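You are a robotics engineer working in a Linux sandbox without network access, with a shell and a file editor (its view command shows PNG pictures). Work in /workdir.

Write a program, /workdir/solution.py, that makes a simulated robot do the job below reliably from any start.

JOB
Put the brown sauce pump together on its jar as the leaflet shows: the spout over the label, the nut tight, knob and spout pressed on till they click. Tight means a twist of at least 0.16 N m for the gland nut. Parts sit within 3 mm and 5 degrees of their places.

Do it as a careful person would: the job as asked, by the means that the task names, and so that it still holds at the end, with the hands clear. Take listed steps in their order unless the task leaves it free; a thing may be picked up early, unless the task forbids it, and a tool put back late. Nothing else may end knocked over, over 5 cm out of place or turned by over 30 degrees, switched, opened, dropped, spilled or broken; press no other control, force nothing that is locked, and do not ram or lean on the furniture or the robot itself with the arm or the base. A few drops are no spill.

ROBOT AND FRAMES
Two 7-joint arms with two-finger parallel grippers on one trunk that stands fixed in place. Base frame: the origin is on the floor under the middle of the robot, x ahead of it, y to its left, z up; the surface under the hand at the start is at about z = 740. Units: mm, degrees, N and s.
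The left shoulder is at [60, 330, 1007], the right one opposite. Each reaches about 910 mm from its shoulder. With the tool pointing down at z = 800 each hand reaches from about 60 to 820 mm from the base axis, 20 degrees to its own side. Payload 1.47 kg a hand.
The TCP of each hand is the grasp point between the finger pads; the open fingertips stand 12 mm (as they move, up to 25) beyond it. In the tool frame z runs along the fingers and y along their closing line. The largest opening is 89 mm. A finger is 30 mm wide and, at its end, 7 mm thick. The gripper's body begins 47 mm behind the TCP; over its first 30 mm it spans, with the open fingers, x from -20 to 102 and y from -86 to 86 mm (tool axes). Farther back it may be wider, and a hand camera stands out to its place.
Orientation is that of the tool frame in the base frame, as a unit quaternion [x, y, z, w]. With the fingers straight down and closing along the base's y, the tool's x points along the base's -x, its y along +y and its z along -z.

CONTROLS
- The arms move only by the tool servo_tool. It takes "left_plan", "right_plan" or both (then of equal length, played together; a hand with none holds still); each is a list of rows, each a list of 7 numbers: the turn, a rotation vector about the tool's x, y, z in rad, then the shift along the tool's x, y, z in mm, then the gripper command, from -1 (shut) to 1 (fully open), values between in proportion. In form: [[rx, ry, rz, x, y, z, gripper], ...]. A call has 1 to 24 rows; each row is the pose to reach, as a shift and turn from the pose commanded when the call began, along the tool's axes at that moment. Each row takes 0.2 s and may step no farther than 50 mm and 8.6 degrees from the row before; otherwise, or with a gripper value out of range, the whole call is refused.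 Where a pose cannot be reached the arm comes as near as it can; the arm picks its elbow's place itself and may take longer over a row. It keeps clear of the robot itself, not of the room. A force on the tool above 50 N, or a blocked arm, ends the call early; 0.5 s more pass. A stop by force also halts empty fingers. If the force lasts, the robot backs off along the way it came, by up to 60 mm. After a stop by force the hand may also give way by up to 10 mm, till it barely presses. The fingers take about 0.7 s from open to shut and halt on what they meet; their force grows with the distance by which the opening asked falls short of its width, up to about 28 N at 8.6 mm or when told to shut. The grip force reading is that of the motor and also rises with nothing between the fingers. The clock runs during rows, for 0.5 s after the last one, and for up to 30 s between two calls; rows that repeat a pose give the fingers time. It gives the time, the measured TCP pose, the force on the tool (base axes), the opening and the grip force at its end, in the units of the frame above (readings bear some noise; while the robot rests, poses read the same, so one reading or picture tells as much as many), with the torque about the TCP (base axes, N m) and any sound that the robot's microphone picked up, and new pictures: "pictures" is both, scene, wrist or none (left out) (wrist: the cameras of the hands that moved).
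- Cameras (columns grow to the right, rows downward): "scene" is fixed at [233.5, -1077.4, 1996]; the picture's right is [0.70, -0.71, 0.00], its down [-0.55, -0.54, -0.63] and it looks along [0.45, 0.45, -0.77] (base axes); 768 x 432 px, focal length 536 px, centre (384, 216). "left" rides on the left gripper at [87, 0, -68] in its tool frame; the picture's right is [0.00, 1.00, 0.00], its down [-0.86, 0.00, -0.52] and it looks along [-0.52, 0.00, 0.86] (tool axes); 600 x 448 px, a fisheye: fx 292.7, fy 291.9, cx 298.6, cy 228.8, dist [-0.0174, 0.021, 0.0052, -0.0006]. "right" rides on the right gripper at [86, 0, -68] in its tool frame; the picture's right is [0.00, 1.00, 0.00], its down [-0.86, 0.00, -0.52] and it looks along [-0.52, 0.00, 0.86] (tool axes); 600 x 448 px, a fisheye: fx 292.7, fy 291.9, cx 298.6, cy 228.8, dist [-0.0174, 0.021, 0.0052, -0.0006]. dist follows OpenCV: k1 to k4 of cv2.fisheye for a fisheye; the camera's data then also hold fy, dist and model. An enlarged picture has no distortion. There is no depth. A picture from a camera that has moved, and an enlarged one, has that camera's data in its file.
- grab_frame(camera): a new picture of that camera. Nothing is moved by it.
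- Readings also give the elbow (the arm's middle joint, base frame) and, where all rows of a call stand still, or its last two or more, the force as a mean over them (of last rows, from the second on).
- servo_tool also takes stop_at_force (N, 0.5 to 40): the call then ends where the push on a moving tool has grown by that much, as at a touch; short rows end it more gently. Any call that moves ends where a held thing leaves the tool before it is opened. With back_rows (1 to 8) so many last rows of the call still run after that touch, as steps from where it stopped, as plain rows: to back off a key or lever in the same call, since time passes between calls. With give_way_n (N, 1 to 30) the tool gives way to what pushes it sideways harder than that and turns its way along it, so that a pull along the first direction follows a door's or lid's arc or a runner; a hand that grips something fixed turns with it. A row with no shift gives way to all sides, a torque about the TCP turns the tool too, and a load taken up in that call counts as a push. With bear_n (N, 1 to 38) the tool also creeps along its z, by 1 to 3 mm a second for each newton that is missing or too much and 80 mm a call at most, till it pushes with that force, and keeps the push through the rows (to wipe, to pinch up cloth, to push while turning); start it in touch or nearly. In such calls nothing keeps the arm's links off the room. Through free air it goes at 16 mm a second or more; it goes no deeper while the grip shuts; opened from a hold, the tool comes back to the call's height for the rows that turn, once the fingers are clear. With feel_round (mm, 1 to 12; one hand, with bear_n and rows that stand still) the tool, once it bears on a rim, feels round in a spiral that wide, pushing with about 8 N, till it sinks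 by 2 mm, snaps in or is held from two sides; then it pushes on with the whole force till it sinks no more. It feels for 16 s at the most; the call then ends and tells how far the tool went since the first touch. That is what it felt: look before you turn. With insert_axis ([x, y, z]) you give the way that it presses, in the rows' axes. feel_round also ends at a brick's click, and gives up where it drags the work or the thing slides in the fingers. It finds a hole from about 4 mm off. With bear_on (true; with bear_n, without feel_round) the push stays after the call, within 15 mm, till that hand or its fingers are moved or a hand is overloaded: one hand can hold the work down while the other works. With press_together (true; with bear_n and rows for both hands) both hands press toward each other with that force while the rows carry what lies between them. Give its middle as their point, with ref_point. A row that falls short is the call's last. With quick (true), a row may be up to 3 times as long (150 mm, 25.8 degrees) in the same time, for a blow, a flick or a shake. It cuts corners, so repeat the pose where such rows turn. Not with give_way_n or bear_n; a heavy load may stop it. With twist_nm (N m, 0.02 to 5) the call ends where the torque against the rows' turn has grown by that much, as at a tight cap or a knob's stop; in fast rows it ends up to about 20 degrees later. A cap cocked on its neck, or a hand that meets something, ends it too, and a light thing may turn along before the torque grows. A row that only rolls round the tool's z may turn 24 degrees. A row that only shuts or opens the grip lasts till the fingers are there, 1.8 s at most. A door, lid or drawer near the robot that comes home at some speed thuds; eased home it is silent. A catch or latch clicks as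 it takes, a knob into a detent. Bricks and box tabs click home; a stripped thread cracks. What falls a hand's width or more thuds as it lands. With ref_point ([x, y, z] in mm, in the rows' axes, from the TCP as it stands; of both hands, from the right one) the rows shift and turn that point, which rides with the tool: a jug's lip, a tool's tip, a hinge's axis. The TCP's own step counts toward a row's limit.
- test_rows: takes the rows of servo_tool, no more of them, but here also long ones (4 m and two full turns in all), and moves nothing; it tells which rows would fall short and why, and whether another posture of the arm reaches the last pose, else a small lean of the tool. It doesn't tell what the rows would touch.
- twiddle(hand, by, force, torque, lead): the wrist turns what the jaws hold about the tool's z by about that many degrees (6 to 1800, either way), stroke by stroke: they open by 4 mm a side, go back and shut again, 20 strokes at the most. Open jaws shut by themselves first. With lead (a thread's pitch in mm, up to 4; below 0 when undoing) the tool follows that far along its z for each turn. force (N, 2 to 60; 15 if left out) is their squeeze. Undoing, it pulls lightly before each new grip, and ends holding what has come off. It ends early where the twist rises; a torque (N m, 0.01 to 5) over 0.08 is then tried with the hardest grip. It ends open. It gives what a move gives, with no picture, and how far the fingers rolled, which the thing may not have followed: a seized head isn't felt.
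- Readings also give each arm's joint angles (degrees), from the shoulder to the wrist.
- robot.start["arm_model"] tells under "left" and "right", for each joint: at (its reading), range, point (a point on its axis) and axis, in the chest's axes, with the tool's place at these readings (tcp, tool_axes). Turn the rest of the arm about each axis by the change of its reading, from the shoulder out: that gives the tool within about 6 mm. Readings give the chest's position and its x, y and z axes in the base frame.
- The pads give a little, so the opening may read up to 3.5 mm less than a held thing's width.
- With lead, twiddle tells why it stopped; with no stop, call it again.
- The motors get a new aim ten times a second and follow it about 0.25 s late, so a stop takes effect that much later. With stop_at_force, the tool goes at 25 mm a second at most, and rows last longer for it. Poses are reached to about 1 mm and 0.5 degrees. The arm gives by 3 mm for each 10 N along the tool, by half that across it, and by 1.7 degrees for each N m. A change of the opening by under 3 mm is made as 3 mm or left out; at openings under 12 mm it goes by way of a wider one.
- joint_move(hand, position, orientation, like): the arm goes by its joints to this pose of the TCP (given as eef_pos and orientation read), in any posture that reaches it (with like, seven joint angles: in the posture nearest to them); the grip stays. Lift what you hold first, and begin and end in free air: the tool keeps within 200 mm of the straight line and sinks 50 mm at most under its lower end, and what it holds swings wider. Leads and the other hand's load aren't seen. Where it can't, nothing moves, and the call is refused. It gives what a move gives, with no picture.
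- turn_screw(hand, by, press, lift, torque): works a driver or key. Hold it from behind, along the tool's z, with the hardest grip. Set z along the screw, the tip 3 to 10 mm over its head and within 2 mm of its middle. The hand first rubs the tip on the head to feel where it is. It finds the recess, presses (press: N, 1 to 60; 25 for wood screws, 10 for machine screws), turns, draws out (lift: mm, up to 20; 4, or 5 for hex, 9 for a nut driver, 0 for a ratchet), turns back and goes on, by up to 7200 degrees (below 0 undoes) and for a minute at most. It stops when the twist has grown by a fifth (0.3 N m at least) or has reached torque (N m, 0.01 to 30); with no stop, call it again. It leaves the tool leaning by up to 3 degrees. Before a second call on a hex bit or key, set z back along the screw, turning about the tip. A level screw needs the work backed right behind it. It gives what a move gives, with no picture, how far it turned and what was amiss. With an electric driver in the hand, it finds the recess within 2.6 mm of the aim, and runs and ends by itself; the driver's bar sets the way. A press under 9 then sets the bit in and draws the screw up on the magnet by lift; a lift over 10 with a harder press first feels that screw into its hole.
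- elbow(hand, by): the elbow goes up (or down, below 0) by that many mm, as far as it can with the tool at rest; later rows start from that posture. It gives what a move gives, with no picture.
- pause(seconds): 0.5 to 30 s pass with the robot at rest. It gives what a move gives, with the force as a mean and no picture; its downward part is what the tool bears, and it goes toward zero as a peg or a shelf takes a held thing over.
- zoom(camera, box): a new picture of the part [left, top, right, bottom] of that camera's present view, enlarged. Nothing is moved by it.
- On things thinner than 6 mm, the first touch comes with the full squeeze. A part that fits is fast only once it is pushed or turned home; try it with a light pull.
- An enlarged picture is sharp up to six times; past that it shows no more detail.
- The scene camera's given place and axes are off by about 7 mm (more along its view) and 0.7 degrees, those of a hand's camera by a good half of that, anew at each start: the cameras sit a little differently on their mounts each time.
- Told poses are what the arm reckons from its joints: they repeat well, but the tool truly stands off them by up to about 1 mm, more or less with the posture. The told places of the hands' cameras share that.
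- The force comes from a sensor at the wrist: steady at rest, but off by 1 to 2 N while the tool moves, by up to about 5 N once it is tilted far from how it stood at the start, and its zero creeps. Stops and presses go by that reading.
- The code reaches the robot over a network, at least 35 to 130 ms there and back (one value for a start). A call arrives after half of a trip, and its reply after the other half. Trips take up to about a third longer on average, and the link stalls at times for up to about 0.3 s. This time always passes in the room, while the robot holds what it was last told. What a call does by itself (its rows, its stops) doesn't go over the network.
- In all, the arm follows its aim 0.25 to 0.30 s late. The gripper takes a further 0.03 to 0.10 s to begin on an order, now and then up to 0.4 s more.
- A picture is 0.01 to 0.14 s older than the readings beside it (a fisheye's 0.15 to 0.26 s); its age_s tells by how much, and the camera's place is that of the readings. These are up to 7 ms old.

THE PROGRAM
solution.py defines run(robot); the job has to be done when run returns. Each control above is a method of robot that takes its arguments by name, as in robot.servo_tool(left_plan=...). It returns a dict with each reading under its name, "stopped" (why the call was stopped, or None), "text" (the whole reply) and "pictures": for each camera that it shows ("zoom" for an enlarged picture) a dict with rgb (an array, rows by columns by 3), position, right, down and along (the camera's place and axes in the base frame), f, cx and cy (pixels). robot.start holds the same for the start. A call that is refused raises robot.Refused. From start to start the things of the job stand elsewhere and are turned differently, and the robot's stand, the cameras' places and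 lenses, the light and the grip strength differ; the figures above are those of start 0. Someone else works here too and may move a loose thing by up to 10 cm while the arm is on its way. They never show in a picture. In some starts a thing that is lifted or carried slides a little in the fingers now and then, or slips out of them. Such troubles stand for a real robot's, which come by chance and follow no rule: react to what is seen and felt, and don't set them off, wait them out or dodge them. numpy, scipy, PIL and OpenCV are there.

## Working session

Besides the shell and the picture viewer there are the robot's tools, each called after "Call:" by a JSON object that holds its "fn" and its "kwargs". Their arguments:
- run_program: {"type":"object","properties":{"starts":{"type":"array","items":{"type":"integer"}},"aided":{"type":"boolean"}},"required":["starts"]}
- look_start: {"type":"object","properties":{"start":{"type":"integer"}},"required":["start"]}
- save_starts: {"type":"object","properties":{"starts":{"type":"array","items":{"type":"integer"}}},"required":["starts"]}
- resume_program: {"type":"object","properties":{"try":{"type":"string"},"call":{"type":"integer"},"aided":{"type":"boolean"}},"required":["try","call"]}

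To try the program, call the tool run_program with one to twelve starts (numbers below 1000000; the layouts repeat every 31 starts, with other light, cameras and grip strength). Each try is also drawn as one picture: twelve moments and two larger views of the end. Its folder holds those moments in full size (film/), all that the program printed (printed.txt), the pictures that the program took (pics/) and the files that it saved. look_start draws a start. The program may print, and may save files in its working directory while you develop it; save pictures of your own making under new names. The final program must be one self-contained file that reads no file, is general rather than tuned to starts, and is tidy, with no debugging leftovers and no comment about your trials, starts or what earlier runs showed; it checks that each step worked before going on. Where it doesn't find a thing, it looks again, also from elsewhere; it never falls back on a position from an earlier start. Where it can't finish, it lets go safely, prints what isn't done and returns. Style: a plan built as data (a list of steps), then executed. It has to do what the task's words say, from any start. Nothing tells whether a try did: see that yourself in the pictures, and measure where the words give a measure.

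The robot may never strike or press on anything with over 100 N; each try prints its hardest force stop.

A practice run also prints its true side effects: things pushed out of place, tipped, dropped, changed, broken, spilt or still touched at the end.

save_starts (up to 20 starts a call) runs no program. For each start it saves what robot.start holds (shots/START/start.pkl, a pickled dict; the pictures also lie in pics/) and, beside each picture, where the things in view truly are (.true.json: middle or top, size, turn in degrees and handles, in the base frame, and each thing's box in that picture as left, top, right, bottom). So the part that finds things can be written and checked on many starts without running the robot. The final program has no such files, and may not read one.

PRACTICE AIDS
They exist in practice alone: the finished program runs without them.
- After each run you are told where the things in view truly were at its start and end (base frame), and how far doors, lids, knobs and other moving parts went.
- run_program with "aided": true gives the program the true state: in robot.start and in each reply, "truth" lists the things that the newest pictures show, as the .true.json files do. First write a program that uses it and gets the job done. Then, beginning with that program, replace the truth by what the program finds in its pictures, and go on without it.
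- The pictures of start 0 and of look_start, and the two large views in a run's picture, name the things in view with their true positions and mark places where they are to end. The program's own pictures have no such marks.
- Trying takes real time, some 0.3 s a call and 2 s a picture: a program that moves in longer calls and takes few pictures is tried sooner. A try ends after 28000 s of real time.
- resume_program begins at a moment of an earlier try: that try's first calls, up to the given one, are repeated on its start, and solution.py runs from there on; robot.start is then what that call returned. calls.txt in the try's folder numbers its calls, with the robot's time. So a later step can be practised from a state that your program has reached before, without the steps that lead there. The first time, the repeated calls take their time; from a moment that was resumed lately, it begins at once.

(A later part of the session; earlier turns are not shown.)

Call:
{"fn": "run_program", "kwargs": {"starts": [100,107,108,109,110,111,112,124,125,126,127,128], "aided": true}}

```text
start 100: the program ran to its end; ended at 1052 s after 633 calls; force stops 0; side effects: none; picture: runs/058_start100/film.png
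truly, at the start (base frame, mm): brown sauce jar middle [678.0, 175.0, 787.0], turned 158.0 degrees; sauce pump lid middle [705.0, 380.0, 774.0], turned -90.0 degrees; barrel seal middle [528.0, -26.0, 765.0], turned -91.0 degrees; pump barrel middle [534.0, 564.0, 797.0], turned 41.0 degrees; valve ball middle [570.0, 350.0, 774.0], turned -90.0 degrees; pump spring middle [626.0, -153.0, 790.0], turned -91.0 degrees; pump plunger middle [716.0, -155.0, 795.0], turned -91.0 degrees; rod guide middle [527.0, -96.0, 768.0], turned -91.0 degrees; gland nut middle [603.0, -48.0, 780.0], turned -91.0 degrees; plunger knob middle [531.0, -164.0, 774.0], turned -91.0 degrees; pump spout middle [691.0, -44.0, 784.0], turned -91.0 degrees; blue peg board middle [627.0, -98.0, 761.0], turned -91.0 degrees
truly, at the end (base frame, mm): brown sauce jar middle [375.0, 35.0, 787.0], turned -90.0 degrees; sauce pump lid middle [376.0, 35.0, 841.0], turned -90.0 degrees; pump plunger middle [399.0, 35.0, 874.0], turned -94.0 degrees; rod guide middle [399.0, 35.0, 874.0], turned -70.0 degrees; gland nut middle [398.0, 35.0, 867.0], turned -94.0 degrees; plunger knob middle [399.0, 35.0, 925.0], turned -91.0 degrees; pump spout middle [305.0, 35.0, 878.0], turned -90.0 degrees; blue drying board middle [660.0, 400.0, 754.0], turned -90.0 degrees
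hang the barrel in the seal: the barrel has slipped out of the fingers
set the nut on the neck: the gland nut has slipped out of the fingers
The pump is put together.

start 107: the program ran to its end; ended at 747 s after 490 calls; force stops 0; side effects: none; picture: runs/058_start107/film.png
truly, at the start (base frame, mm): brown sauce jar middle [606.0, 210.0, 787.0], turned -149.0 degrees; sauce pump lid middle [655.0, 430.0, 774.0], turned -90.0 degrees; barrel seal middle [487.0, 50.0, 765.0], turned -107.0 degrees; pump barrel middle [396.0, 417.0, 797.0], turned 114.0 degrees; valve ball middle [520.0, 400.0, 774.0], turned -90.0 degrees; pump spring middle [547.0, -99.0, 790.0], turned -107.0 degrees; pump plunger middle [633.0, -125.0, 795.0], turned -107.0 degrees; rod guide middle [467.0, -17.0, 768.0], turned -107.0 degrees; gland nut middle [553.0, 9.0, 780.0], turned -107.0 degrees; plunger knob middle [452.0, -83.0, 774.0], turned -107.0 degrees; pump spout middle [639.0, -12.0, 784.0], turned -107.0 degrees; blue drying board middle [610.0, 450.0, 754.0], turned -90.0 degrees; blue peg board middle [563.0, -46.0, 761.0], turned -107.0 degrees
truly, at the end (base frame, mm): brown sauce jar middle [374.0, 155.0, 787.0], turned -90.0 degrees; sauce pump lid middle [374.0, 156.0, 841.0], turned -89.0 degrees; barrel seal middle [396.0, 156.0, 852.0], turned 63.0 degrees; pump barrel middle [396.0, 157.0, 815.0], turned 97.0 degrees; valve ball middle [396.0, 157.0, 770.0], turned -99.0 degrees; pump spring middle [396.0, 157.0, 794.0], turned -99.0 degrees; pump plunger middle [396.0, 156.0, 873.0], turned -104.0 degrees; rod guide middle [396.0, 156.0, 874.0], turned -106.0 degrees; gland nut middle [396.0, 156.0, 867.0], turned -100.0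 degrees; plunger knob middle [396.0, 157.0, 925.0], turned -107.0 degrees; pump spout middle [303.0, 155.0, 878.0], turned -89.0 degrees; blue drying board middle [610.0, 450.0, 754.0], turned -90.0 degrees
The pump is put together.

start 108: the program ran to its end; ended at 1327 s after 745 calls; force stops 0; side effects: none; picture: runs/058_start108/film.png
truly, at the start (base frame, mm): brown sauce jar middle [678.0, 33.0, 787.0], turned 9.0 degrees; sauce pump lid middle [720.0, 316.0, 774.0], turned -75.0 degrees; barrel seal middle [591.0, -148.0, 765.0], turned -91.0 degrees; pump barrel middle [540.0, 416.0, 797.0], turned 77.0 degrees; valve ball middle [598.0, 252.0, 774.0], turned -75.0 degrees; pump spring middle [688.0, -275.0, 790.0], turned -91.0 degrees; pump plunger middle [778.0, -277.0, 795.0], turned -91.0 degrees; rod guide middle [589.0, -218.0, 768.0], turned -91.0 degrees; gland nut middle [665.0, -170.0, 780.0], turned -91.0 degrees; plunger knob middle [592.0, -286.0, 774.0], turned -91.0 degrees; pump spout middle [754.0, -167.0, 784.0], turned -91.0 degrees; blue drying board middle [672.0, 323.0, 754.0], turned -75.0 degrees
truly, at the end (base frame, mm): brown sauce jar middle [394.0, 35.0, 787.0], turned -89.0 degrees; sauce pump lid middle [394.0, 36.0, 841.0], turned -89.0 degrees; pump plunger middle [416.0, 37.0, 873.0], turned -90.0 degrees; rod guide middle [416.0, 37.0, 874.0], turned 137.0 degrees; gland nut middle [416.0, 36.0, 867.0], turned -88.0 degrees; plunger knob middle [416.0, 37.0, 925.0], turned -91.0 degrees; pump spout middle [323.0, 35.0, 878.0], turned -89.0 degrees; blue drying board middle [672.0, 323.0, 754.0], turned -75.0 degrees
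slide the guide down the rod: the rod guide has slipped out of the fingers
slide the guide down the rod: the rod guide has slipped out of the fingers
The pump is put together.

start 109: the program ran to its end; ended at 6464 s after 2385 calls; force stops 6, the hardest at 52 N; side effects: none; picture: runs/058_start109/film.png
truly, at the start (base frame, mm): brown sauce jar middle [596.0, 142.0, 787.0], turned 10.0 degrees; sauce pump lid middle [655.0, 380.0, 774.0], turned -90.0 degrees; barrel seal middle [476.0, -30.0, 765.0], turned -88.0 degrees; pump barrel middle [381.0, 375.0, 797.0], turned -153.0 degrees; valve ball middle [520.0, 350.0, 774.0], turned -90.0 degrees; pump spring middle [580.0, -151.0, 790.0], turned -88.0 degrees; pump plunger middle [670.0, -148.0, 795.0], turned -88.0 degrees; rod guide middle [478.0, -100.0, 768.0], turned -88.0 degrees; gland nut middle [551.0, -47.0, 780.0], turned -88.0 degrees; plunger knob middle [485.0, -168.0, 774.0], turned -88.0 degrees; pump spout middle [640.0, -39.0, 784.0], turned -88.0 degrees; blue peg board middle [578.0, -96.0, 761.0], turned -88.0 degrees
truly, at the end (base frame, mm): brown sauce jar middle [385.0, 105.0, 787.0], turned -89.0 degrees; sauce pump lid middle [386.0, 106.0, 841.0], turned -90.0 degrees; pump plunger middle [408.0, 106.0, 873.0], turned -90.0 degrees; rod guide middle [408.0, 106.0, 874.0], turned -95.0 degrees; gland nut middle [408.0, 106.0, 867.0], turned -104.0 degrees; plunger knob middle [408.0, 106.0, 925.0], turned -87.0 degrees; pump spout middle [192.0, 278.0, 748.0], turned 87.0 degrees; blue drying board middle [610.0, 400.0, 754.0], turned -90.0 degrees
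truly, parts that move: till rolls drawer slides from 0 (shut) to 420 (open) mm: 0 at the start, 0 to 0 on the way, 0 at the end
lay the lid on the jar: the fingers missed the lid
stand the plunger on the spring: the plunger has slipped out of the fingers
set the nut on the neck: the gland nut does not sit in its place
press the spout in: the spout has slipped out of the fingers
press the spout in: the spout has slipped out of the fingers
press the spout in: the spout has slipped out of the fingers
press the spout in: the spout is not to be seen
press the spout in: the spout is not to be seen
press the spout in: the spout is not to be seen
press the spout in: the spout is not to be seen
press the spout in: the spout is not to be seen
press the spout in: the spout is not to be seen
press the spout in: the spout is not to be seen
Not done: press the spout in; take the hands away

start 110: the program ran to its end; ended at 832 s after 534 calls; force stops 0; side effects: none; picture: runs/058_start110/film.png
truly, at the start (base frame, mm): brown sauce jar middle [610.0, 170.0, 787.0], turned -144.0 degrees; sauce pump lid middle [705.0, 380.0, 774.0], turned -90.0 degrees; barrel seal middle [560.0, -52.0, 765.0], turned -91.0 degrees; pump barrel middle [386.0, 379.0, 797.0], turned 121.0 degrees; valve ball middle [570.0, 350.0, 774.0], turned -90.0 degrees; pump spring middle [659.0, -178.0, 790.0], turned -91.0 degrees; pump plunger middle [749.0, -179.0, 795.0], turned -91.0 degrees; rod guide middle [559.0, -122.0, 768.0], turned -91.0 degrees; gland nut middle [635.0, -72.0, 780.0], turned -91.0 degrees; plunger knob middle [563.0, -190.0, 774.0], turned -91.0 degrees; pump spout middle [723.0, -68.0, 784.0], turned -91.0 degrees; blue peg board middle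 [659.0, -123.0, 761.0], turned -91.0 degrees
truly, at the end (base frame, mm): brown sauce jar middle [391.0, 33.0, 787.0], turned -91.0 degrees; sauce pump lid middle [392.0, 34.0, 841.0], turned -91.0 degrees; barrel seal middle [414.0, 34.0, 852.0], turned -49.0 degrees; pump barrel middle [414.0, 35.0, 815.0], turned 107.0 degrees; valve ball middle [414.0, 35.0, 770.0], turned -65.0 degrees; pump spring middle [413.0, 35.0, 794.0], turned -92.0 degrees; pump plunger middle [414.0, 35.0, 873.0], turned -93.0 degrees; rod guide middle [414.0, 35.0, 874.0], turned -87.0 degrees; gland nut middle [414.0, 34.0, 867.0], turned -89.0 degrees; plunger knob middle [414.0, 35.0, 925.0], turned -90.0 degrees; pump spout middle [320.0, 35.0, 878.0], turned -90.0 degrees; blue drying board middle [660.0, 400.0, 754.0], turned -90.0 degrees
The pump is put together.

start 111: the program ran to its end; ended at 859 s after 564 calls; force stops 0; side effects: none; picture: runs/058_start111/film.png
truly, at the start (base frame, mm): brown sauce jar middle [627.0, 107.0, 787.0], turned -127.0 degrees; sauce pump lid middle [655.0, 330.0, 774.0], turned -90.0 degrees; barrel seal middle [474.0, -70.0, 765.0], turned -88.0 degrees; pump barrel middle [379.0, 320.0, 797.0], turned 43.0 degrees; valve ball middle [520.0, 300.0, 774.0], turned -90.0 degrees; pump spring middle [579.0, -191.0, 790.0], turned -88.0 degrees; pump plunger middle [669.0, -187.0, 795.0], turned -88.0 degrees; rod guide middle [477.0, -140.0, 768.0], turned -88.0 degrees; gland nut middle [550.0, -87.0, 780.0], turned -88.0 degrees; plunger knob middle [485.0, -207.0, 774.0], turned -88.0 degrees; pump spout middle [638.0, -78.0, 784.0], turned -88.0 degrees; blue peg board middle [577.0, -136.0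, 761.0], turned -88.0 degrees
truly, at the end (base frame, mm): brown sauce jar middle [384.0, 65.0, 787.0], turned -90.0 degrees; sauce pump lid middle [385.0, 66.0, 841.0], turned -90.0 degrees; pump plunger middle [407.0, 67.0, 873.0], turned -89.0 degrees; rod guide middle [407.0, 67.0, 874.0], turned -88.0 degrees; gland nut middle [407.0, 66.0, 867.0], turned -79.0 degrees; plunger knob middle [407.0, 67.0, 925.0], turned -88.0 degrees; pump spout middle [313.0, 66.0, 878.0], turned -89.0 degrees; blue drying board middle [610.0, 350.0, 754.0], turned -90.0 degrees; blue peg board middle [577.0, -136.0, 761.0], turned -88.0 degrees
set the nut on the neck: the gland nut does not sit in its place
The pump is put together.

start 112: the program ran to its end; ended at 766 s after 501 calls; force stops 0; side effects: none; picture: runs/058_start112/film.png
truly, at the start (base frame, mm): brown sauce jar middle [644.0, 70.0, 787.0], turned -62.0 degrees; sauce pump lid middle [755.0, 280.0, 774.0], turned -90.0 degrees; barrel seal middle [569.0, -145.0, 765.0], turned -86.0 degrees; pump barrel middle [529.0, 262.0, 797.0], turned -119.0 degrees; valve ball middle [620.0, 250.0, 774.0], turned -90.0 degrees; pump spring middle [678.0, -262.0, 790.0], turned -86.0 degrees; pump plunger middle [768.0, -255.0, 795.0], turned -86.0 degrees; rod guide middle [574.0, -214.0, 768.0], turned -86.0 degrees; gland nut middle [645.0, -159.0, 780.0], turned -86.0 degrees; plunger knob middle [584.0, -282.0, 774.0], turned -86.0 degrees; pump spout middle [733.0, -147.0, 784.0], turned -86.0 degrees; blue peg board middle [674.0, -207.0, 761.0], turned -86.0 degrees
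truly, at the end (base frame, mm): brown sauce jar middle [394.0, 38.0, 787.0], turned -89.0 degrees; sauce pump lid middle [395.0, 38.0, 841.0], turned -89.0 degrees; barrel seal middle [416.0, 39.0, 852.0], turned -88.0 degrees; pump barrel middle [416.0, 39.0, 815.0], turned -119.0 degrees; valve ball middle [416.0, 39.0, 770.0], turned -78.0 degrees; pump spring middle [416.0, 39.0, 794.0], turned -105.0 degrees; pump plunger middle [416.0, 39.0, 873.0], turned -87.0 degrees; rod guide middle [416.0, 39.0, 874.0], turned -84.0 degrees; gland nut middle [417.0, 39.0, 867.0], turned -83.0 degrees; plunger knob middle [416.0, 39.0, 925.0], turned -86.0 degrees; pump spout middle [323.0, 37.0, 878.0], turned -89.0 degrees
The pump is put together.

start 124: the program ran to its end; ended at 776 s after 524 calls; force stops 0; side effects: none; picture: runs/058_start124/film.png
truly, at the start (base frame, mm): brown sauce jar middle [571.0, 136.0, 787.0], turned 135.0 degrees; sauce pump lid middle [646.0, 371.0, 774.0], turned -92.0 degrees; barrel seal middle [467.0, -86.0, 765.0], turned -76.0 degrees; pump barrel middle [447.0, 404.0, 797.0], turned 165.0 degrees; valve ball middle [511.0, 345.0, 774.0], turned -92.0 degrees; pump spring middle [594.0, -183.0, 790.0], turned -76.0 degrees; pump plunger middle [682.0, -161.0, 795.0], turned -76.0 degrees; rod guide middle [484.0, -154.0, 768.0], turned -76.0 degrees; gland nut middle [545.0, -87.0, 780.0], turned -76.0 degrees; plunger knob middle [505.0, -219.0, 774.0], turned -76.0 degrees; pump spout middle [630.0, -61.0, 784.0], turned -76.0 degrees; blue peg board middle [581.0, -130.0, 761.0], turned -76.0 degrees; blue drying board middle [602.0, 393.0, 754.0], turned -92.0 degrees
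truly, at the end (base frame, mm): brown sauce jar middle [395.0, 54.0, 787.0], turned -90.0 degrees; sauce pump lid middle [395.0, 54.0, 841.0], turned -90.0 degrees; barrel seal middle [416.0, 54.0, 852.0], turned -68.0 degrees; pump barrel middle [417.0, 54.0, 815.0], turned 149.0 degrees; valve ball middle [417.0, 54.0, 770.0], turned -95.0 degrees; pump spring middle [417.0, 54.0, 794.0], turned -77.0 degrees; pump plunger middle [417.0, 54.0, 873.0], turned -73.0 degrees; rod guide middle [417.0, 54.0, 874.0], turned -95.0 degrees; gland nut middle [417.0, 54.0, 867.0], turned 45.0 degrees; plunger knob middle [417.0, 54.0, 925.0], turned -77.0 degrees; pump spout middle [323.0, 53.0, 878.0], turned -90.0 degrees; blue drying board middle [602.0, 393.0, 754.0], turned -92.0 degrees
The pump is put together.

start 125: the program ran to its end; ended at 831 s after 566 calls; force stops 0; side effects: none; picture: runs/058_start125/film.png
truly, at the start (base frame, mm): brown sauce jar middle [544.0, 160.0, 787.0], turned 84.0 degrees; sauce pump lid middle [609.0, 362.0, 774.0], turned -114.0 degrees; barrel seal middle [487.0, -17.0, 765.0], turned -81.0 degrees; pump barrel middle [442.0, 483.0, 797.0], turned 52.0 degrees; valve ball middle [473.0, 389.0, 774.0], turned -114.0 degrees; pump spring middle [605.0, -124.0, 790.0], turned -81.0 degrees; pump plunger middle [694.0, -110.0, 795.0], turned -81.0 degrees; rod guide middle [498.0, -86.0, 768.0], turned -81.0 degrees; gland nut middle [564.0, -24.0, 780.0], turned -81.0 degrees; plunger knob middle [514.0, -152.0, 774.0], turned -81.0 degrees; pump spout middle [651.0, -5.0, 784.0], turned -81.0 degrees; blue peg board middle [597.0, -70.0, 761.0], turned -81.0 degrees; blue drying board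 middle [576.0, 399.0, 754.0], turned -114.0 degrees
truly, at the end (base frame, mm): brown sauce jar middle [373.0, 106.0, 787.0], turned -89.0 degrees; sauce pump lid middle [374.0, 106.0, 841.0], turned -89.0 degrees; barrel seal middle [396.0, 106.0, 852.0], turned -86.0 degrees; pump barrel middle [397.0, 106.0, 815.0], turned 26.0 degrees; valve ball middle [397.0, 106.0, 770.0], turned -117.0 degrees; pump spring middle [397.0, 106.0, 794.0], turned -91.0 degrees; pump plunger middle [397.0, 106.0, 873.0], turned -81.0 degrees; rod guide middle [397.0, 106.0, 874.0], turned -81.0 degrees; gland nut middle [396.0, 106.0, 867.0], turned -80.0 degrees; plunger knob middle [397.0, 106.0, 925.0], turned -81.0 degrees; pump spout middle [303.0, 104.0, 878.0], turned -88.0 degrees; blue drying board middle [576.0, 399.0, 754.0], turned -114.0 degrees
The pump is put together.

start 126: the program ran to its end; ended at 796 s after 505 calls; force stops 0; side effects: none; picture: runs/058_start126/film.png
truly, at the start (base frame, mm): brown sauce jar middle [648.0, 131.0, 787.0], turned 171.0 degrees; sauce pump lid middle [674.0, 333.0, 774.0], turned -91.0 degrees; barrel seal middle [521.0, -121.0, 765.0], turned -87.0 degrees; pump barrel middle [502.0, 480.0, 797.0], turned 62.0 degrees; valve ball middle [538.0, 306.0, 774.0], turned -91.0 degrees; pump spring middle [628.0, -241.0, 790.0], turned -87.0 degrees; pump plunger middle [718.0, -236.0, 795.0], turned -87.0 degrees; rod guide middle [525.0, -191.0, 768.0], turned -87.0 degrees; gland nut middle [597.0, -137.0, 780.0], turned -87.0 degrees; plunger knob middle [534.0, -259.0, 774.0], turned -87.0 degrees; pump spout middle [685.0, -127.0, 784.0], turned -87.0 degrees; blue drying board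 middle [629.0, 354.0, 754.0], turned -91.0 degrees
truly, at the end (base frame, mm): brown sauce jar middle [394.0, 37.0, 787.0], turned -90.0 degrees; sauce pump lid middle [394.0, 38.0, 841.0], turned -90.0 degrees; barrel seal middle [417.0, 39.0, 852.0], turned -89.0 degrees; pump barrel middle [416.0, 38.0, 815.0], turned 38.0 degrees; valve ball middle [416.0, 38.0, 770.0], turned -86.0 degrees; pump spring middle [416.0, 38.0, 794.0], turned -96.0 degrees; pump plunger middle [417.0, 39.0, 873.0], turned -87.0 degrees; rod guide middle [416.0, 39.0, 874.0], turned -86.0 degrees; gland nut middle [416.0, 38.0, 867.0], turned -87.0 degrees; plunger knob middle [417.0, 39.0, 925.0], turned -87.0 degrees; pump spout middle [323.0, 37.0, 878.0], turned -89.0 degrees; blue drying board middle [629.0, 354.0, 754.0], turned -91.0 degrees; blue peg board middle [625.0, -186.0, 761.0], turned -87.0 degrees
The pump is put together.

start 127: the program ran to its end; ended at 831 s after 531 calls; force stops 0; side effects: none; picture: runs/058_start127/film.png
truly, at the start (base frame, mm): brown sauce jar middle [671.0, 82.0, 787.0], turned -102.0 degrees; sauce pump lid middle [705.0, 330.0, 774.0], turned -90.0 degrees; barrel seal middle [516.0, -92.0, 765.0], turned -93.0 degrees; pump barrel middle [467.0, 352.0, 797.0], turned -116.0 degrees; valve ball middle [570.0, 300.0, 774.0], turned -90.0 degrees; pump spring middle [610.0, -221.0, 790.0], turned -93.0 degrees; pump plunger middle [700.0, -225.0, 795.0], turned -93.0 degrees; rod guide middle [513.0, -162.0, 768.0], turned -93.0 degrees; gland nut middle [590.0, -115.0, 780.0], turned -93.0 degrees; plunger knob middle [515.0, -230.0, 774.0], turned -93.0 degrees; pump spout middle [679.0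, -114.0, 784.0], turned -93.0 degrees; blue peg board middle [613.0, -166.0, 761.0], turned -93.0 degrees; blue drying board middle [660.0, 350.0, 754.0], turned -90.0 degrees
truly, at the end (base frame, mm): brown sauce jar middle [395.0, 33.0, 787.0], turned -91.0 degrees; sauce pump lid middle [396.0, 34.0, 841.0], turned -91.0 degrees; barrel seal middle [417.0, 33.0, 852.0], turned -92.0 degrees; pump barrel middle [417.0, 34.0, 815.0], turned -124.0 degrees; valve ball middle [417.0, 34.0, 770.0], turned -105.0 degrees; pump spring middle [417.0, 34.0, 794.0], turned -93.0 degrees; pump plunger middle [418.0, 34.0, 873.0], turned -96.0 degrees; rod guide middle [417.0, 34.0, 874.0], turned -75.0 degrees; gland nut middle [418.0, 33.0, 867.0], turned -91.0 degrees; plunger knob middle [418.0, 34.0, 925.0], turned -92.0 degrees; pump spout middle [325.0, 35.0, 878.0], turned -91.0 degrees; blue drying board middle [660.0, 350.0, 754.0], turned -90.0 degrees; blue peg board middle [613.0, -166.0, 761.0], turned -93.0 degrees
stand the jar ready: the fingers missed the jar
stand the jar ready: the left arm does not reach that far
The pump is put together.

start 128: the program ran to its end; ended at 817 s after 540 calls; force stops 0; side effects: none; picture: runs/058_start128/film.png
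truly, at the start (base frame, mm): brown sauce jar middle [682.0, -28.0, 787.0], turned 95.0 degrees; sauce pump lid middle [705.0, 230.0, 774.0], turned -90.0 degrees; barrel seal middle [520.0, -154.0, 765.0], turned -88.0 degrees; pump barrel middle [376.0, 303.0, 797.0], turned 0.0 degrees; valve ball middle [570.0, 200.0, 774.0], turned -90.0 degrees; pump spring middle [625.0, -275.0, 790.0], turned -88.0 degrees; pump plunger middle [715.0, -271.0, 795.0], turned -88.0 degrees; rod guide middle [523.0, -224.0, 768.0], turned -88.0 degrees; gland nut middle [596.0, -171.0, 780.0], turned -88.0 degrees; plunger knob middle [531.0, -291.0, 774.0], turned -88.0 degrees; pump spout middle [684.0, -162.0, 784.0], turned -88.0 degrees; blue peg board middle [623.0, -220.0, 761.0], turned -88.0 degrees; blue drying board middle [660.0, 250.0, 754.0], turned -90.0 degrees
truly, at the end (base frame, mm): brown sauce jar middle [396.0, 35.0, 787.0], turned -90.0 degrees; sauce pump lid middle [397.0, 36.0, 841.0], turned -90.0 degrees; pump barrel middle [420.0, 36.0, 815.0], turned 4.0 degrees; valve ball middle [420.0, 36.0, 770.0], turned -61.0 degrees; pump spring middle [420.0, 36.0, 794.0], turned -105.0 degrees; pump plunger middle [420.0, 35.0, 873.0], turned -88.0 degrees; rod guide middle [420.0, 36.0, 874.0], turned -88.0 degrees; gland nut middle [419.0, 35.0, 867.0], turned -88.0 degrees; plunger knob middle [420.0, 35.0, 925.0], turned -87.0 degrees; pump spout middle [325.0, 36.0, 878.0], turned -90.0 degrees; blue peg board middle [622.0, -220.0, 761.0], turned -88.0 degrees; blue drying board middle [660.0, 250.0, 754.0], turned -90.0 degrees
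hang the barrel in the seal: the barrel has slipped out of the fingers
The pump is put together.
```

```bash
cd /workdir && python3 dev/sm.py 058 109 | cut -c1-200 | head -64
```

```text
##### 058_start109
[172 #109] !! SETBACK the fingers missed the lid
[209 #135]    examine v16 lid at [652. 374. 774.] -> none [633.7 395.9 773.2] tilt 1 sup 0.37 n 1938 TRUE [600.0, 417.0, 774.0] tilt 0 7s
[249 #152]    examine v18 lid at [598. 417. 774.] -> OK [601.4 416.2 775.1] tilt 0 sup 0.77 n 1943 TRUE [600.0, 417.0, 774.0] tilt 0 3s
[286 #169] lay the lid on the jar | held v19 0.22 tilt 0
[331 #220] lay the lid on the jar | held v25 0.81 tilt 3
[459 #318] drop the ball in the barrel | held v37 0.64 tilt 3
[473 #332]    lies_in_barrel ball True [5, 68, 38, 31]
[498 #346] put the spring in the barrel | held v42 0.67 tilt 1
[534 #383]    lies_in_barrel spring True [3, 8, 70, 40]
[548 #393] stand the plunger on the spring | .  {} p [631.4, -111.5, 899.0] F [-0.4, -0.1, -0.4]  w 0.0 | stopped in row 8 (right hand): the held thing left the tool; the commanded pose is now the mea
[599 #424]    examine v53 plunger at [ 646. -123. 810.] -> OK [ 646.8 -124.6 809.5] tilt 0 sup 0.86 n 838 TRUE [647.0, -125.0, 809.0] tilt 0 3s
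[818 #617] !! SETBACK the gland nut does not sit in its place
[857 #644]    examine v83 gland nut at [406. 109. 875.] -> OK [405. 107.8 873.9] tilt 3 sup 0.90 n 1065 TRUE [405.0, 108.0, 874.0] tilt 3 31s
[1127 #749] press the spout in | .  {} p [611.8, -19.9, 878.0] F [-0.6, 0.1, 0.0]  w 0.0 | stopped in row 6 (right hand): the held thing left the tool; the commanded pose is now the measured one []
[1197 #783]    examine v101 spout at [614. -6. 768.] -> OK [611.6 -7.8 768.4] tilt 96 sup 0.74 n 943 TRUE [611.0, -8.0, 768.0] tilt 96 24s
[1197 #783]    side_grip right yaw -42 hold [11. 0. 20.4] lean -21 -> 75
[1249 #792] press the spout in | held v102 0.64 tilt 1
[1329 #831]    examine v109 spout at [277. 143. 748.] -> OK [276.7 142.1 748.4] tilt 96 sup 0.67 n 948 TRUE [277.0, 142.0, 748.0] tilt 96 12s
[1329 #831]    side_grip left yaw 85 hold [-0. -0. 19.3] lean 0 -> 0
[1422 #872]    examine v113 spout at [642. 137. 748.] -> OK [640.9 136.6 747.6] tilt 96 sup 0.72 n 960 TRUE [641.0, 138.0, 748.0] tilt 96 24s
[1422 #872]    side_grip left yaw 28 hold [-0. 0. 19.8] lean 0 -> 0
[1505 #905]    examine v117 spout at [642. 137. 748.] -> OK [641.4 137.2 747.6] tilt 96 sup 0.70 n 960 TRUE [641.0, 138.0, 748.0] tilt 96 26s
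[1505 #905]    side_grip left yaw 208 hold [-0. 0. 19.8] lean 0 -> 0
[1599 #944]    examine v121 spout at [583. 128. 748.] -> OK [580.8 130.3 747.4] tilt 96 sup 0.75 n 988 TRUE [580.0, 132.0, 748.0] tilt 96 26s
[1599 #944]    side_grip left yaw 148 hold [-0. -0. 20.4] lean 0 -> 0
[1688 #978]    examine v125 spout at [628. 129. 748.] -> OK [627.2 129.8 747.5] tilt 97 sup 0.71 n 1006 TRUE [627.0, 131.0, 748.0] tilt 96 26s
[1688 #978]    side_grip right yaw -3 hold [11. -0. 21.5] lean -21 -> 76
[1924 #1046]    examine v138 spout at [466. 100. 748.] -> none [461. 116.9 748.4] tilt 96 sup 0.29 n 467 TRUE [192.0, 278.0, 748.0] tilt 96 26s
[1967 #1058]    examine v139 spout at [466. 175. 748.] -> none [456.3 187.5 836.8] tilt 71 sup 0.22 n 504 TRUE [192.0, 278.0, 748.0] tilt 96 24s
[2010 #1071]    examine v140 spout at [ 445. -551. 748.] -> none [ 437.6 -542.6 753.5] tilt 119 sup 0.16 n 1055 TRUE [192.0, 278.0, 748.0] tilt 96 13s
[2042 #1084]    examine v141 spout at [499. 426. 768.] -> none [496.3 413.2 769.6] tilt 109 sup 0.17 n 1013 TRUE [192.0, 278.0, 748.0] tilt 96 26s
[2080 #1089] press the spout in | .  {} p [683.1, -576.4, 912.1] F [-1.9, 0.9, 1.1]  w 89.1 | stopped in row 9 (right hand): the force on the tool passed its limit at 50 N (the readings are from after
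[2097 #1102]    examine v142 spout at [288. 73. 846.] -> none [275.9 88. 839.3] tilt 84 sup 0.13 n 943 TRUE [192.0, 278.0, 748.0] tilt 96 29s
[2135 #1107] press the spout in | .  {} p [622.7, -575.6, 967.3] F [-1.1, -0.2, 0.4]  w 88.9 | stopped in row 3 (right hand): the held thing left the tool; the commanded pose is now the measured one [
[2150 #1119]    examine v143 spout at [ 509. -181. 768.] -> none [ 526.2 -198.8 751.3] tilt 110 sup 0.09 n 952 TRUE [192.0, 278.0, 748.0] tilt 96 20s
[2188 #1131]    examine v144 spout at [ 559. -539. 748.] -> none [ 552.9 -556. 748. ] tilt 98 sup 0.18 n 957 TRUE [192.0, 278.0, 748.0] tilt 96 15s
[2222 #1144]    examine v145 spout at [335. 136. 748.] -> none [354.4 127.7 755.8] tilt 82 sup 0.79 n 43 TRUE [192.0, 278.0, 748.0] tilt 96 22s
[2264 #1157]    examine v146 spout at [521. 48. 748.] -> none [511.1 49.9 759.6] tilt 91 sup 0.19 n 1032 TRUE [192.0, 278.0, 748.0] tilt 96 31s
[2315 #1170]    examine v147 spout at [277. 100. 748.] -> none [289.8 95.4 752. ] tilt 99 sup 0.15 n 852 TRUE [192.0, 278.0, 748.0] tilt 96 15s
[2350 #1183]    examine v148 spout at [504. 58. 748.] -> none [506.2 40.2 746. ] tilt 96 sup 0.19 n 1052 TRUE [192.0, 278.0, 748.0] tilt 96 15s
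[2350 #1183] !! SETBACK the spout is not to be seen
[2555 #1243]    examine v161 spout at [467. 106. 748.] -> none [459.9 112.7 754.9] tilt 99 sup 0.29 n 465 TRUE [192.0, 278.0, 748.0] tilt 96 28s
[2602 #1256]    examine v162 spout at [ 444. -552. 748.] -> none [ 448.2 -556.8 741.7] tilt 93 sup 0.16 n 952 TRUE [192.0, 278.0, 748.0] tilt 96 15s
[2637 #1269]    examine v163 spout at [463. 168. 748.] -> none [464.6 187.7 833.2] tilt 76 sup 0.23 n 502 TRUE [192.0, 278.0, 748.0] tilt 96 25s
[2678 #1281]    examine v164 spout at [500. 480. 768.] -> none [498.3 483.3 761.8] tilt 90 sup 0.24 n 1006 TRUE [192.0, 278.0, 748.0] tilt 96 23s
[2723 #1295]    examine v165 spout at [495. 413. 768.] -> none [498.2 414.6 760.5] tilt 91 sup 0.17 n 998 TRUE [192.0, 278.0, 748.0] tilt 96 22s
[2755 #1300] press the spout in | .  {} p [580.9, -571.0, 911.7] F [-1.6, -0.8, 1.5]  w 89.1 | stopped in row 9 (right hand): the force on the tool passed its limit at 50 N (the readings are from afte
[2774 #1313]    examine v166 spout at [515. -17. 768.] -> none [527.4 -25.3 764.7] tilt 96 sup 0.12 n 949 TRUE [192.0, 278.0, 748.0] tilt 96 19s
[2812 #1326]    examine v167 spout at [523. 130. 748.] -> none [503.5 146.2 742.3] tilt 90 sup 0.09 n 997 TRUE [192.0, 278.0, 748.0] tilt 96 3s
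[2832 #1338]    examine v168 spout at [516. 74. 748.] -> none [495.2 51.3 742.6] tilt 86 sup 0.12 n 867 TRUE [192.0, 278.0, 748.0] tilt 96 7s
[2854 #1350]    examine v169 spout at [409. 131. 748.] -> none [427.2 132.7 840.1] tilt 90 sup 0.32 n 500 TRUE [192.0, 278.0, 748.0] tilt 96 22s
[2896 #1363]    examine v170 spout at [ 462. -177. 748.] -> none [ 468.8 -183.4 762.3] tilt 92 sup 0.27 n 958 TRUE [192.0, 278.0, 748.0] tilt 96 23s
[2939 #1377]    examine v171 spout at [433. 140. 748.] -> none [423.5 125. 751.2] tilt 87 sup 0.51 n 47 TRUE [192.0, 278.0, 748.0] tilt 96 27s
[2987 #1391]    examine v172 spout at [ 492. -178. 748.] -> none [ 478.7 -173. 759. ] tilt 89 sup 0.24 n 980 TRUE [192.0, 278.0, 748.0] tilt 96 22s
[3029 #1404]    examine v173 spout at [541. 81. 748.] -> nothing TRUE [192.0, 278.0, 748.0] tilt 96 2s
[3029 #1404] !! SETBACK the spout is not to be seen
[3217 #1463]    examine v186 spout at [466. 105. 748.] -> none [442. 120.4 843.2] tilt 67 sup 0.30 n 145 TRUE [192.0, 278.0, 748.0] tilt 96 22s
[3253 #1475]    examine v187 spout at [451. 96. 846.] -> none [429. 95.4 748.4] tilt 96 sup 0.50 n 46 TRUE [192.0, 278.0, 748.0] tilt 96 31s
[3298 #1487]    examine v188 spout at [282. 108. 846.] -> none [278.6 97.8 840.8] tilt 99 sup 0.14 n 996 TRUE [192.0, 278.0, 748.0] tilt 96 21s
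[3334 #1499]    examine v189 spout at [495. 478. 768.] -> none [498.3 483.3 760.1] tilt 91 sup 0.25 n 1006 TRUE [192.0, 278.0, 748.0] tilt 96 22s
[3373 #1511]    examine v190 spout at [499. 414. 768.] -> none [496.3 408.8 769.3] tilt 108 sup 0.18 n 1011 TRUE [192.0, 278.0, 748.0] tilt 96 21s
[3410 #1523]    examine v191 spout at [480. 116. 748.] -> none [460.3 115.9 750.2] tilt 103 sup 0.25 n 510 TRUE [192.0, 278.0, 748.0] tilt 96 21s
[3450 #1536]    examine v192 spout at [ 460. -174. 748.] -> none [ 466.7 -181.4 761.6] tilt 89 sup 0.25 n 1033 TRUE [192.0, 278.0, 748.0] tilt 96 22s
```

```bash
cd /workdir && for s in 100 108 111 127 128; do python3 dev/sm.py 058 $s | cut -c1-200 | grep -v "lies_in_barrel"; done; python3 dev/sm.py 058 | grep touches
```

```text
##### 058_start100
[296 #186] hang the barrel in the seal | .  {} p [470.7, 321.6, 962.1] F [0.0, 0.0, 0.6]  w 0.0 | stopped in row 5 (left hand): the held thing left the tool; the commanded pose is now the measured one
[348 #216]    examine v26 barrel at [510. 411. 756.] -> none [507.4 399.6 759.5] tilt 90 sup 0.33 n 1269 TRUE [475.0, 338.0, 797.0] tilt 0 9s
[372 #228]    examine v27 barrel at [519. 401. 776.] -> none [507.5 389.8 758.9] tilt 90 sup 0.32 n 1272 TRUE [475.0, 338.0, 797.0] tilt 0 9s
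[407 #244]    examine v29 barrel at [462. 338. 818.] -> OK [475.2 338.1 797.5] tilt 0 sup 0.74 n 1318 TRUE [475.0, 338.0, 797.0] tilt 0 7s
[439 #259] hang the barrel in the seal | held v30 0.58 tilt 0
[501 #300] drop the ball in the barrel | held v35 0.62 tilt 3
[725 #472] set the nut on the neck | .  {} p [603.3, -46.8, 837.9] F [0.5, -0.2, -0.1]  w 11.6 | stopped in row 4 (right hand): the held thing left the tool; the commanded pose is now the measured one
[768 #498]    examine v61 gland nut at [602. -47. 780.] -> OK [604.5 -47.8 780. ] tilt 0 sup 0.85 n 1187 TRUE [605.0, -48.0, 780.0] tilt 0 18s
[1052 #633] END
   touches lid:1 spring:2
##### 058_start108
[194 #118] lay the lid on the jar | held v13 0.46 tilt 10
[332 #214] drop the ball in the barrel | held v26 0.82 tilt 4
[466 #311] slide the guide down the rod | .  {} p [573.8, -197.2, 840.5] F [0.2, 0.5, 0.2]  w 0.0 | stopped in row 7 (right hand): the held thing left the tool; the commanded pose is now the measured 
[514 #339]    examine v44 rod guide at [ 591. -213. 768.] -> none [ 590.1 -212.4 767.8] tilt 0 sup 0.00 n 470 TRUE [499.0, -196.0, 751.0] tilt 62 3s
[540 #354]    examine v46 rod guide at [ 500. -197. 752.] -> OK [ 499.7 -196.9 751. ] tilt 62 sup 0.86 n 540 TRUE [499.0, -196.0, 751.0] tilt 62 9s
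[540 #354]    side_grip right yaw -132 hold [ 0. 0. 15.4] lean 0 -> 0
[616 #389]    examine v50 rod guide at [ 372. -161. 752.] -> OK [ 370.8 -160.3 750.5] tilt 90 sup 0.79 n 537 TRUE [370.0, -160.0, 752.0] tilt 90 14s
[616 #389]    side_grip right yaw -29 hold [ 6. -0. 20.] lean -28 -> 62
[710 #430]    examine v54 rod guide at [ 403. -109. 758.] -> OK [400.5 -95.3 751.8] tilt 90 sup 0.87 n 549 TRUE [400.0, -95.0, 752.0] tilt 90 15s
[710 #430]    side_grip right yaw -271 hold [-0. -0. 16.9] lean 7 -> 7
[748 #438] slide the guide down the rod | .  {} p [399.6, -160.2, 820.1] F [-0.4, 0.5, 0.4]  w 0.0 | stopped in row 13 (right hand): the held thing left the tool; the commanded pose is now the measure
[800 #469]    examine v59 rod guide at [291. -95. 748.] -> OK [291.3 -95.9 747.8] tilt 180 sup 0.89 n 733 TRUE [291.0, -96.0, 748.0] tilt 180 8s
[800 #469]    side_grip right yaw -90 hold [-7. 0. 22.3] lean 0 -> 75
[885 #510]    examine v63 rod guide at [ 370. -142. 760.] -> OK [ 372.3 -153.5 750.6] tilt 61 sup 0.96 n 506 TRUE [372.0, -153.0, 751.0] tilt 62 14s
[885 #510]    side_grip right yaw -86 hold [-7. 0. 15.6] lean 7 -> 68
[971 #548]    examine v67 rod guide at [ 400. -118. 748.] -> OK [ 399.8 -118. 747.8] tilt 0 sup 0.99 n 470 TRUE [400.0, -118.0, 748.0] tilt 0 14s
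[1326 #745] END
   touches guide:2
##### 058_start111
[301 #213] drop the ball in the barrel | held v23 0.67 tilt 4
[527 #399] !! SETBACK the gland nut does not sit in its place
[566 #426]    examine v54 gland nut at [401. 67. 875.] -> OK [407.6 69. 874.5] tilt 2 sup 0.89 n 1060 TRUE [408.0, 69.0, 874.0] tilt 2 33s
[611 #434] set the nut on the neck | held v55 0.37 tilt 2
[859 #564] END
   touches seal:1 spring:2
##### 058_start127
[97 #68] !! SETBACK the fingers missed the jar
[117 #79] stand the jar ready | .  {} p [683.6, 63.3, 937.6] F [0.5, -0.1, 0.2]  w 88.8 | ['left hand out of reach, approached as far as the arm can: row 7 (row 7: joint 1 at its end (1 is at the shou
[117 #79] !! SETBACK the left arm does not reach that far
[369 #242] drop the ball in the barrel | held v25 0.70 tilt 5
[831 #531] END
   touches spring:2
##### 058_start128
[165 #108] lay the lid on the jar | held v13 0.38 tilt 9
[242 #171] hang the barrel in the seal | .  {} p [375.9, 303.6, 898.9] F [-0.7, -0.2, -0.1]  w 0.0 | stopped in row 4 (left hand): the held thing left the tool; the commanded pose is now the measured 
[279 #197]    examine v24 barrel at [376. 304. 798.] -> OK [377.5 302.5 797.5] tilt 0 sup 0.75 n 1324 TRUE [377.0, 302.0, 797.0] tilt 0 15s
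[363 #248] drop the ball in the barrel | held v31 0.67 tilt 1
[767 #494] press the spout in | held v65 0.87 tilt 4
[778 #505] press the spout in | held v68 0.59 tilt 2
[788 #516] press the spout in | held v69 0.59 tilt 1
[817 #540] END
   touches barrel:1 spout:2
   touches lid:1 spring:2
   touches spring:2
   touches guide:2
   touches lid:5 spring:2 guide:2 guide:8
   touches spring:9
   touches seal:1 spring:2
   touches guide:2 guide:2
   touches seal:1
   touches seal:2 knob:2
   touches spring:2
   touches spring:2
   touches barrel:1 spout:2
```

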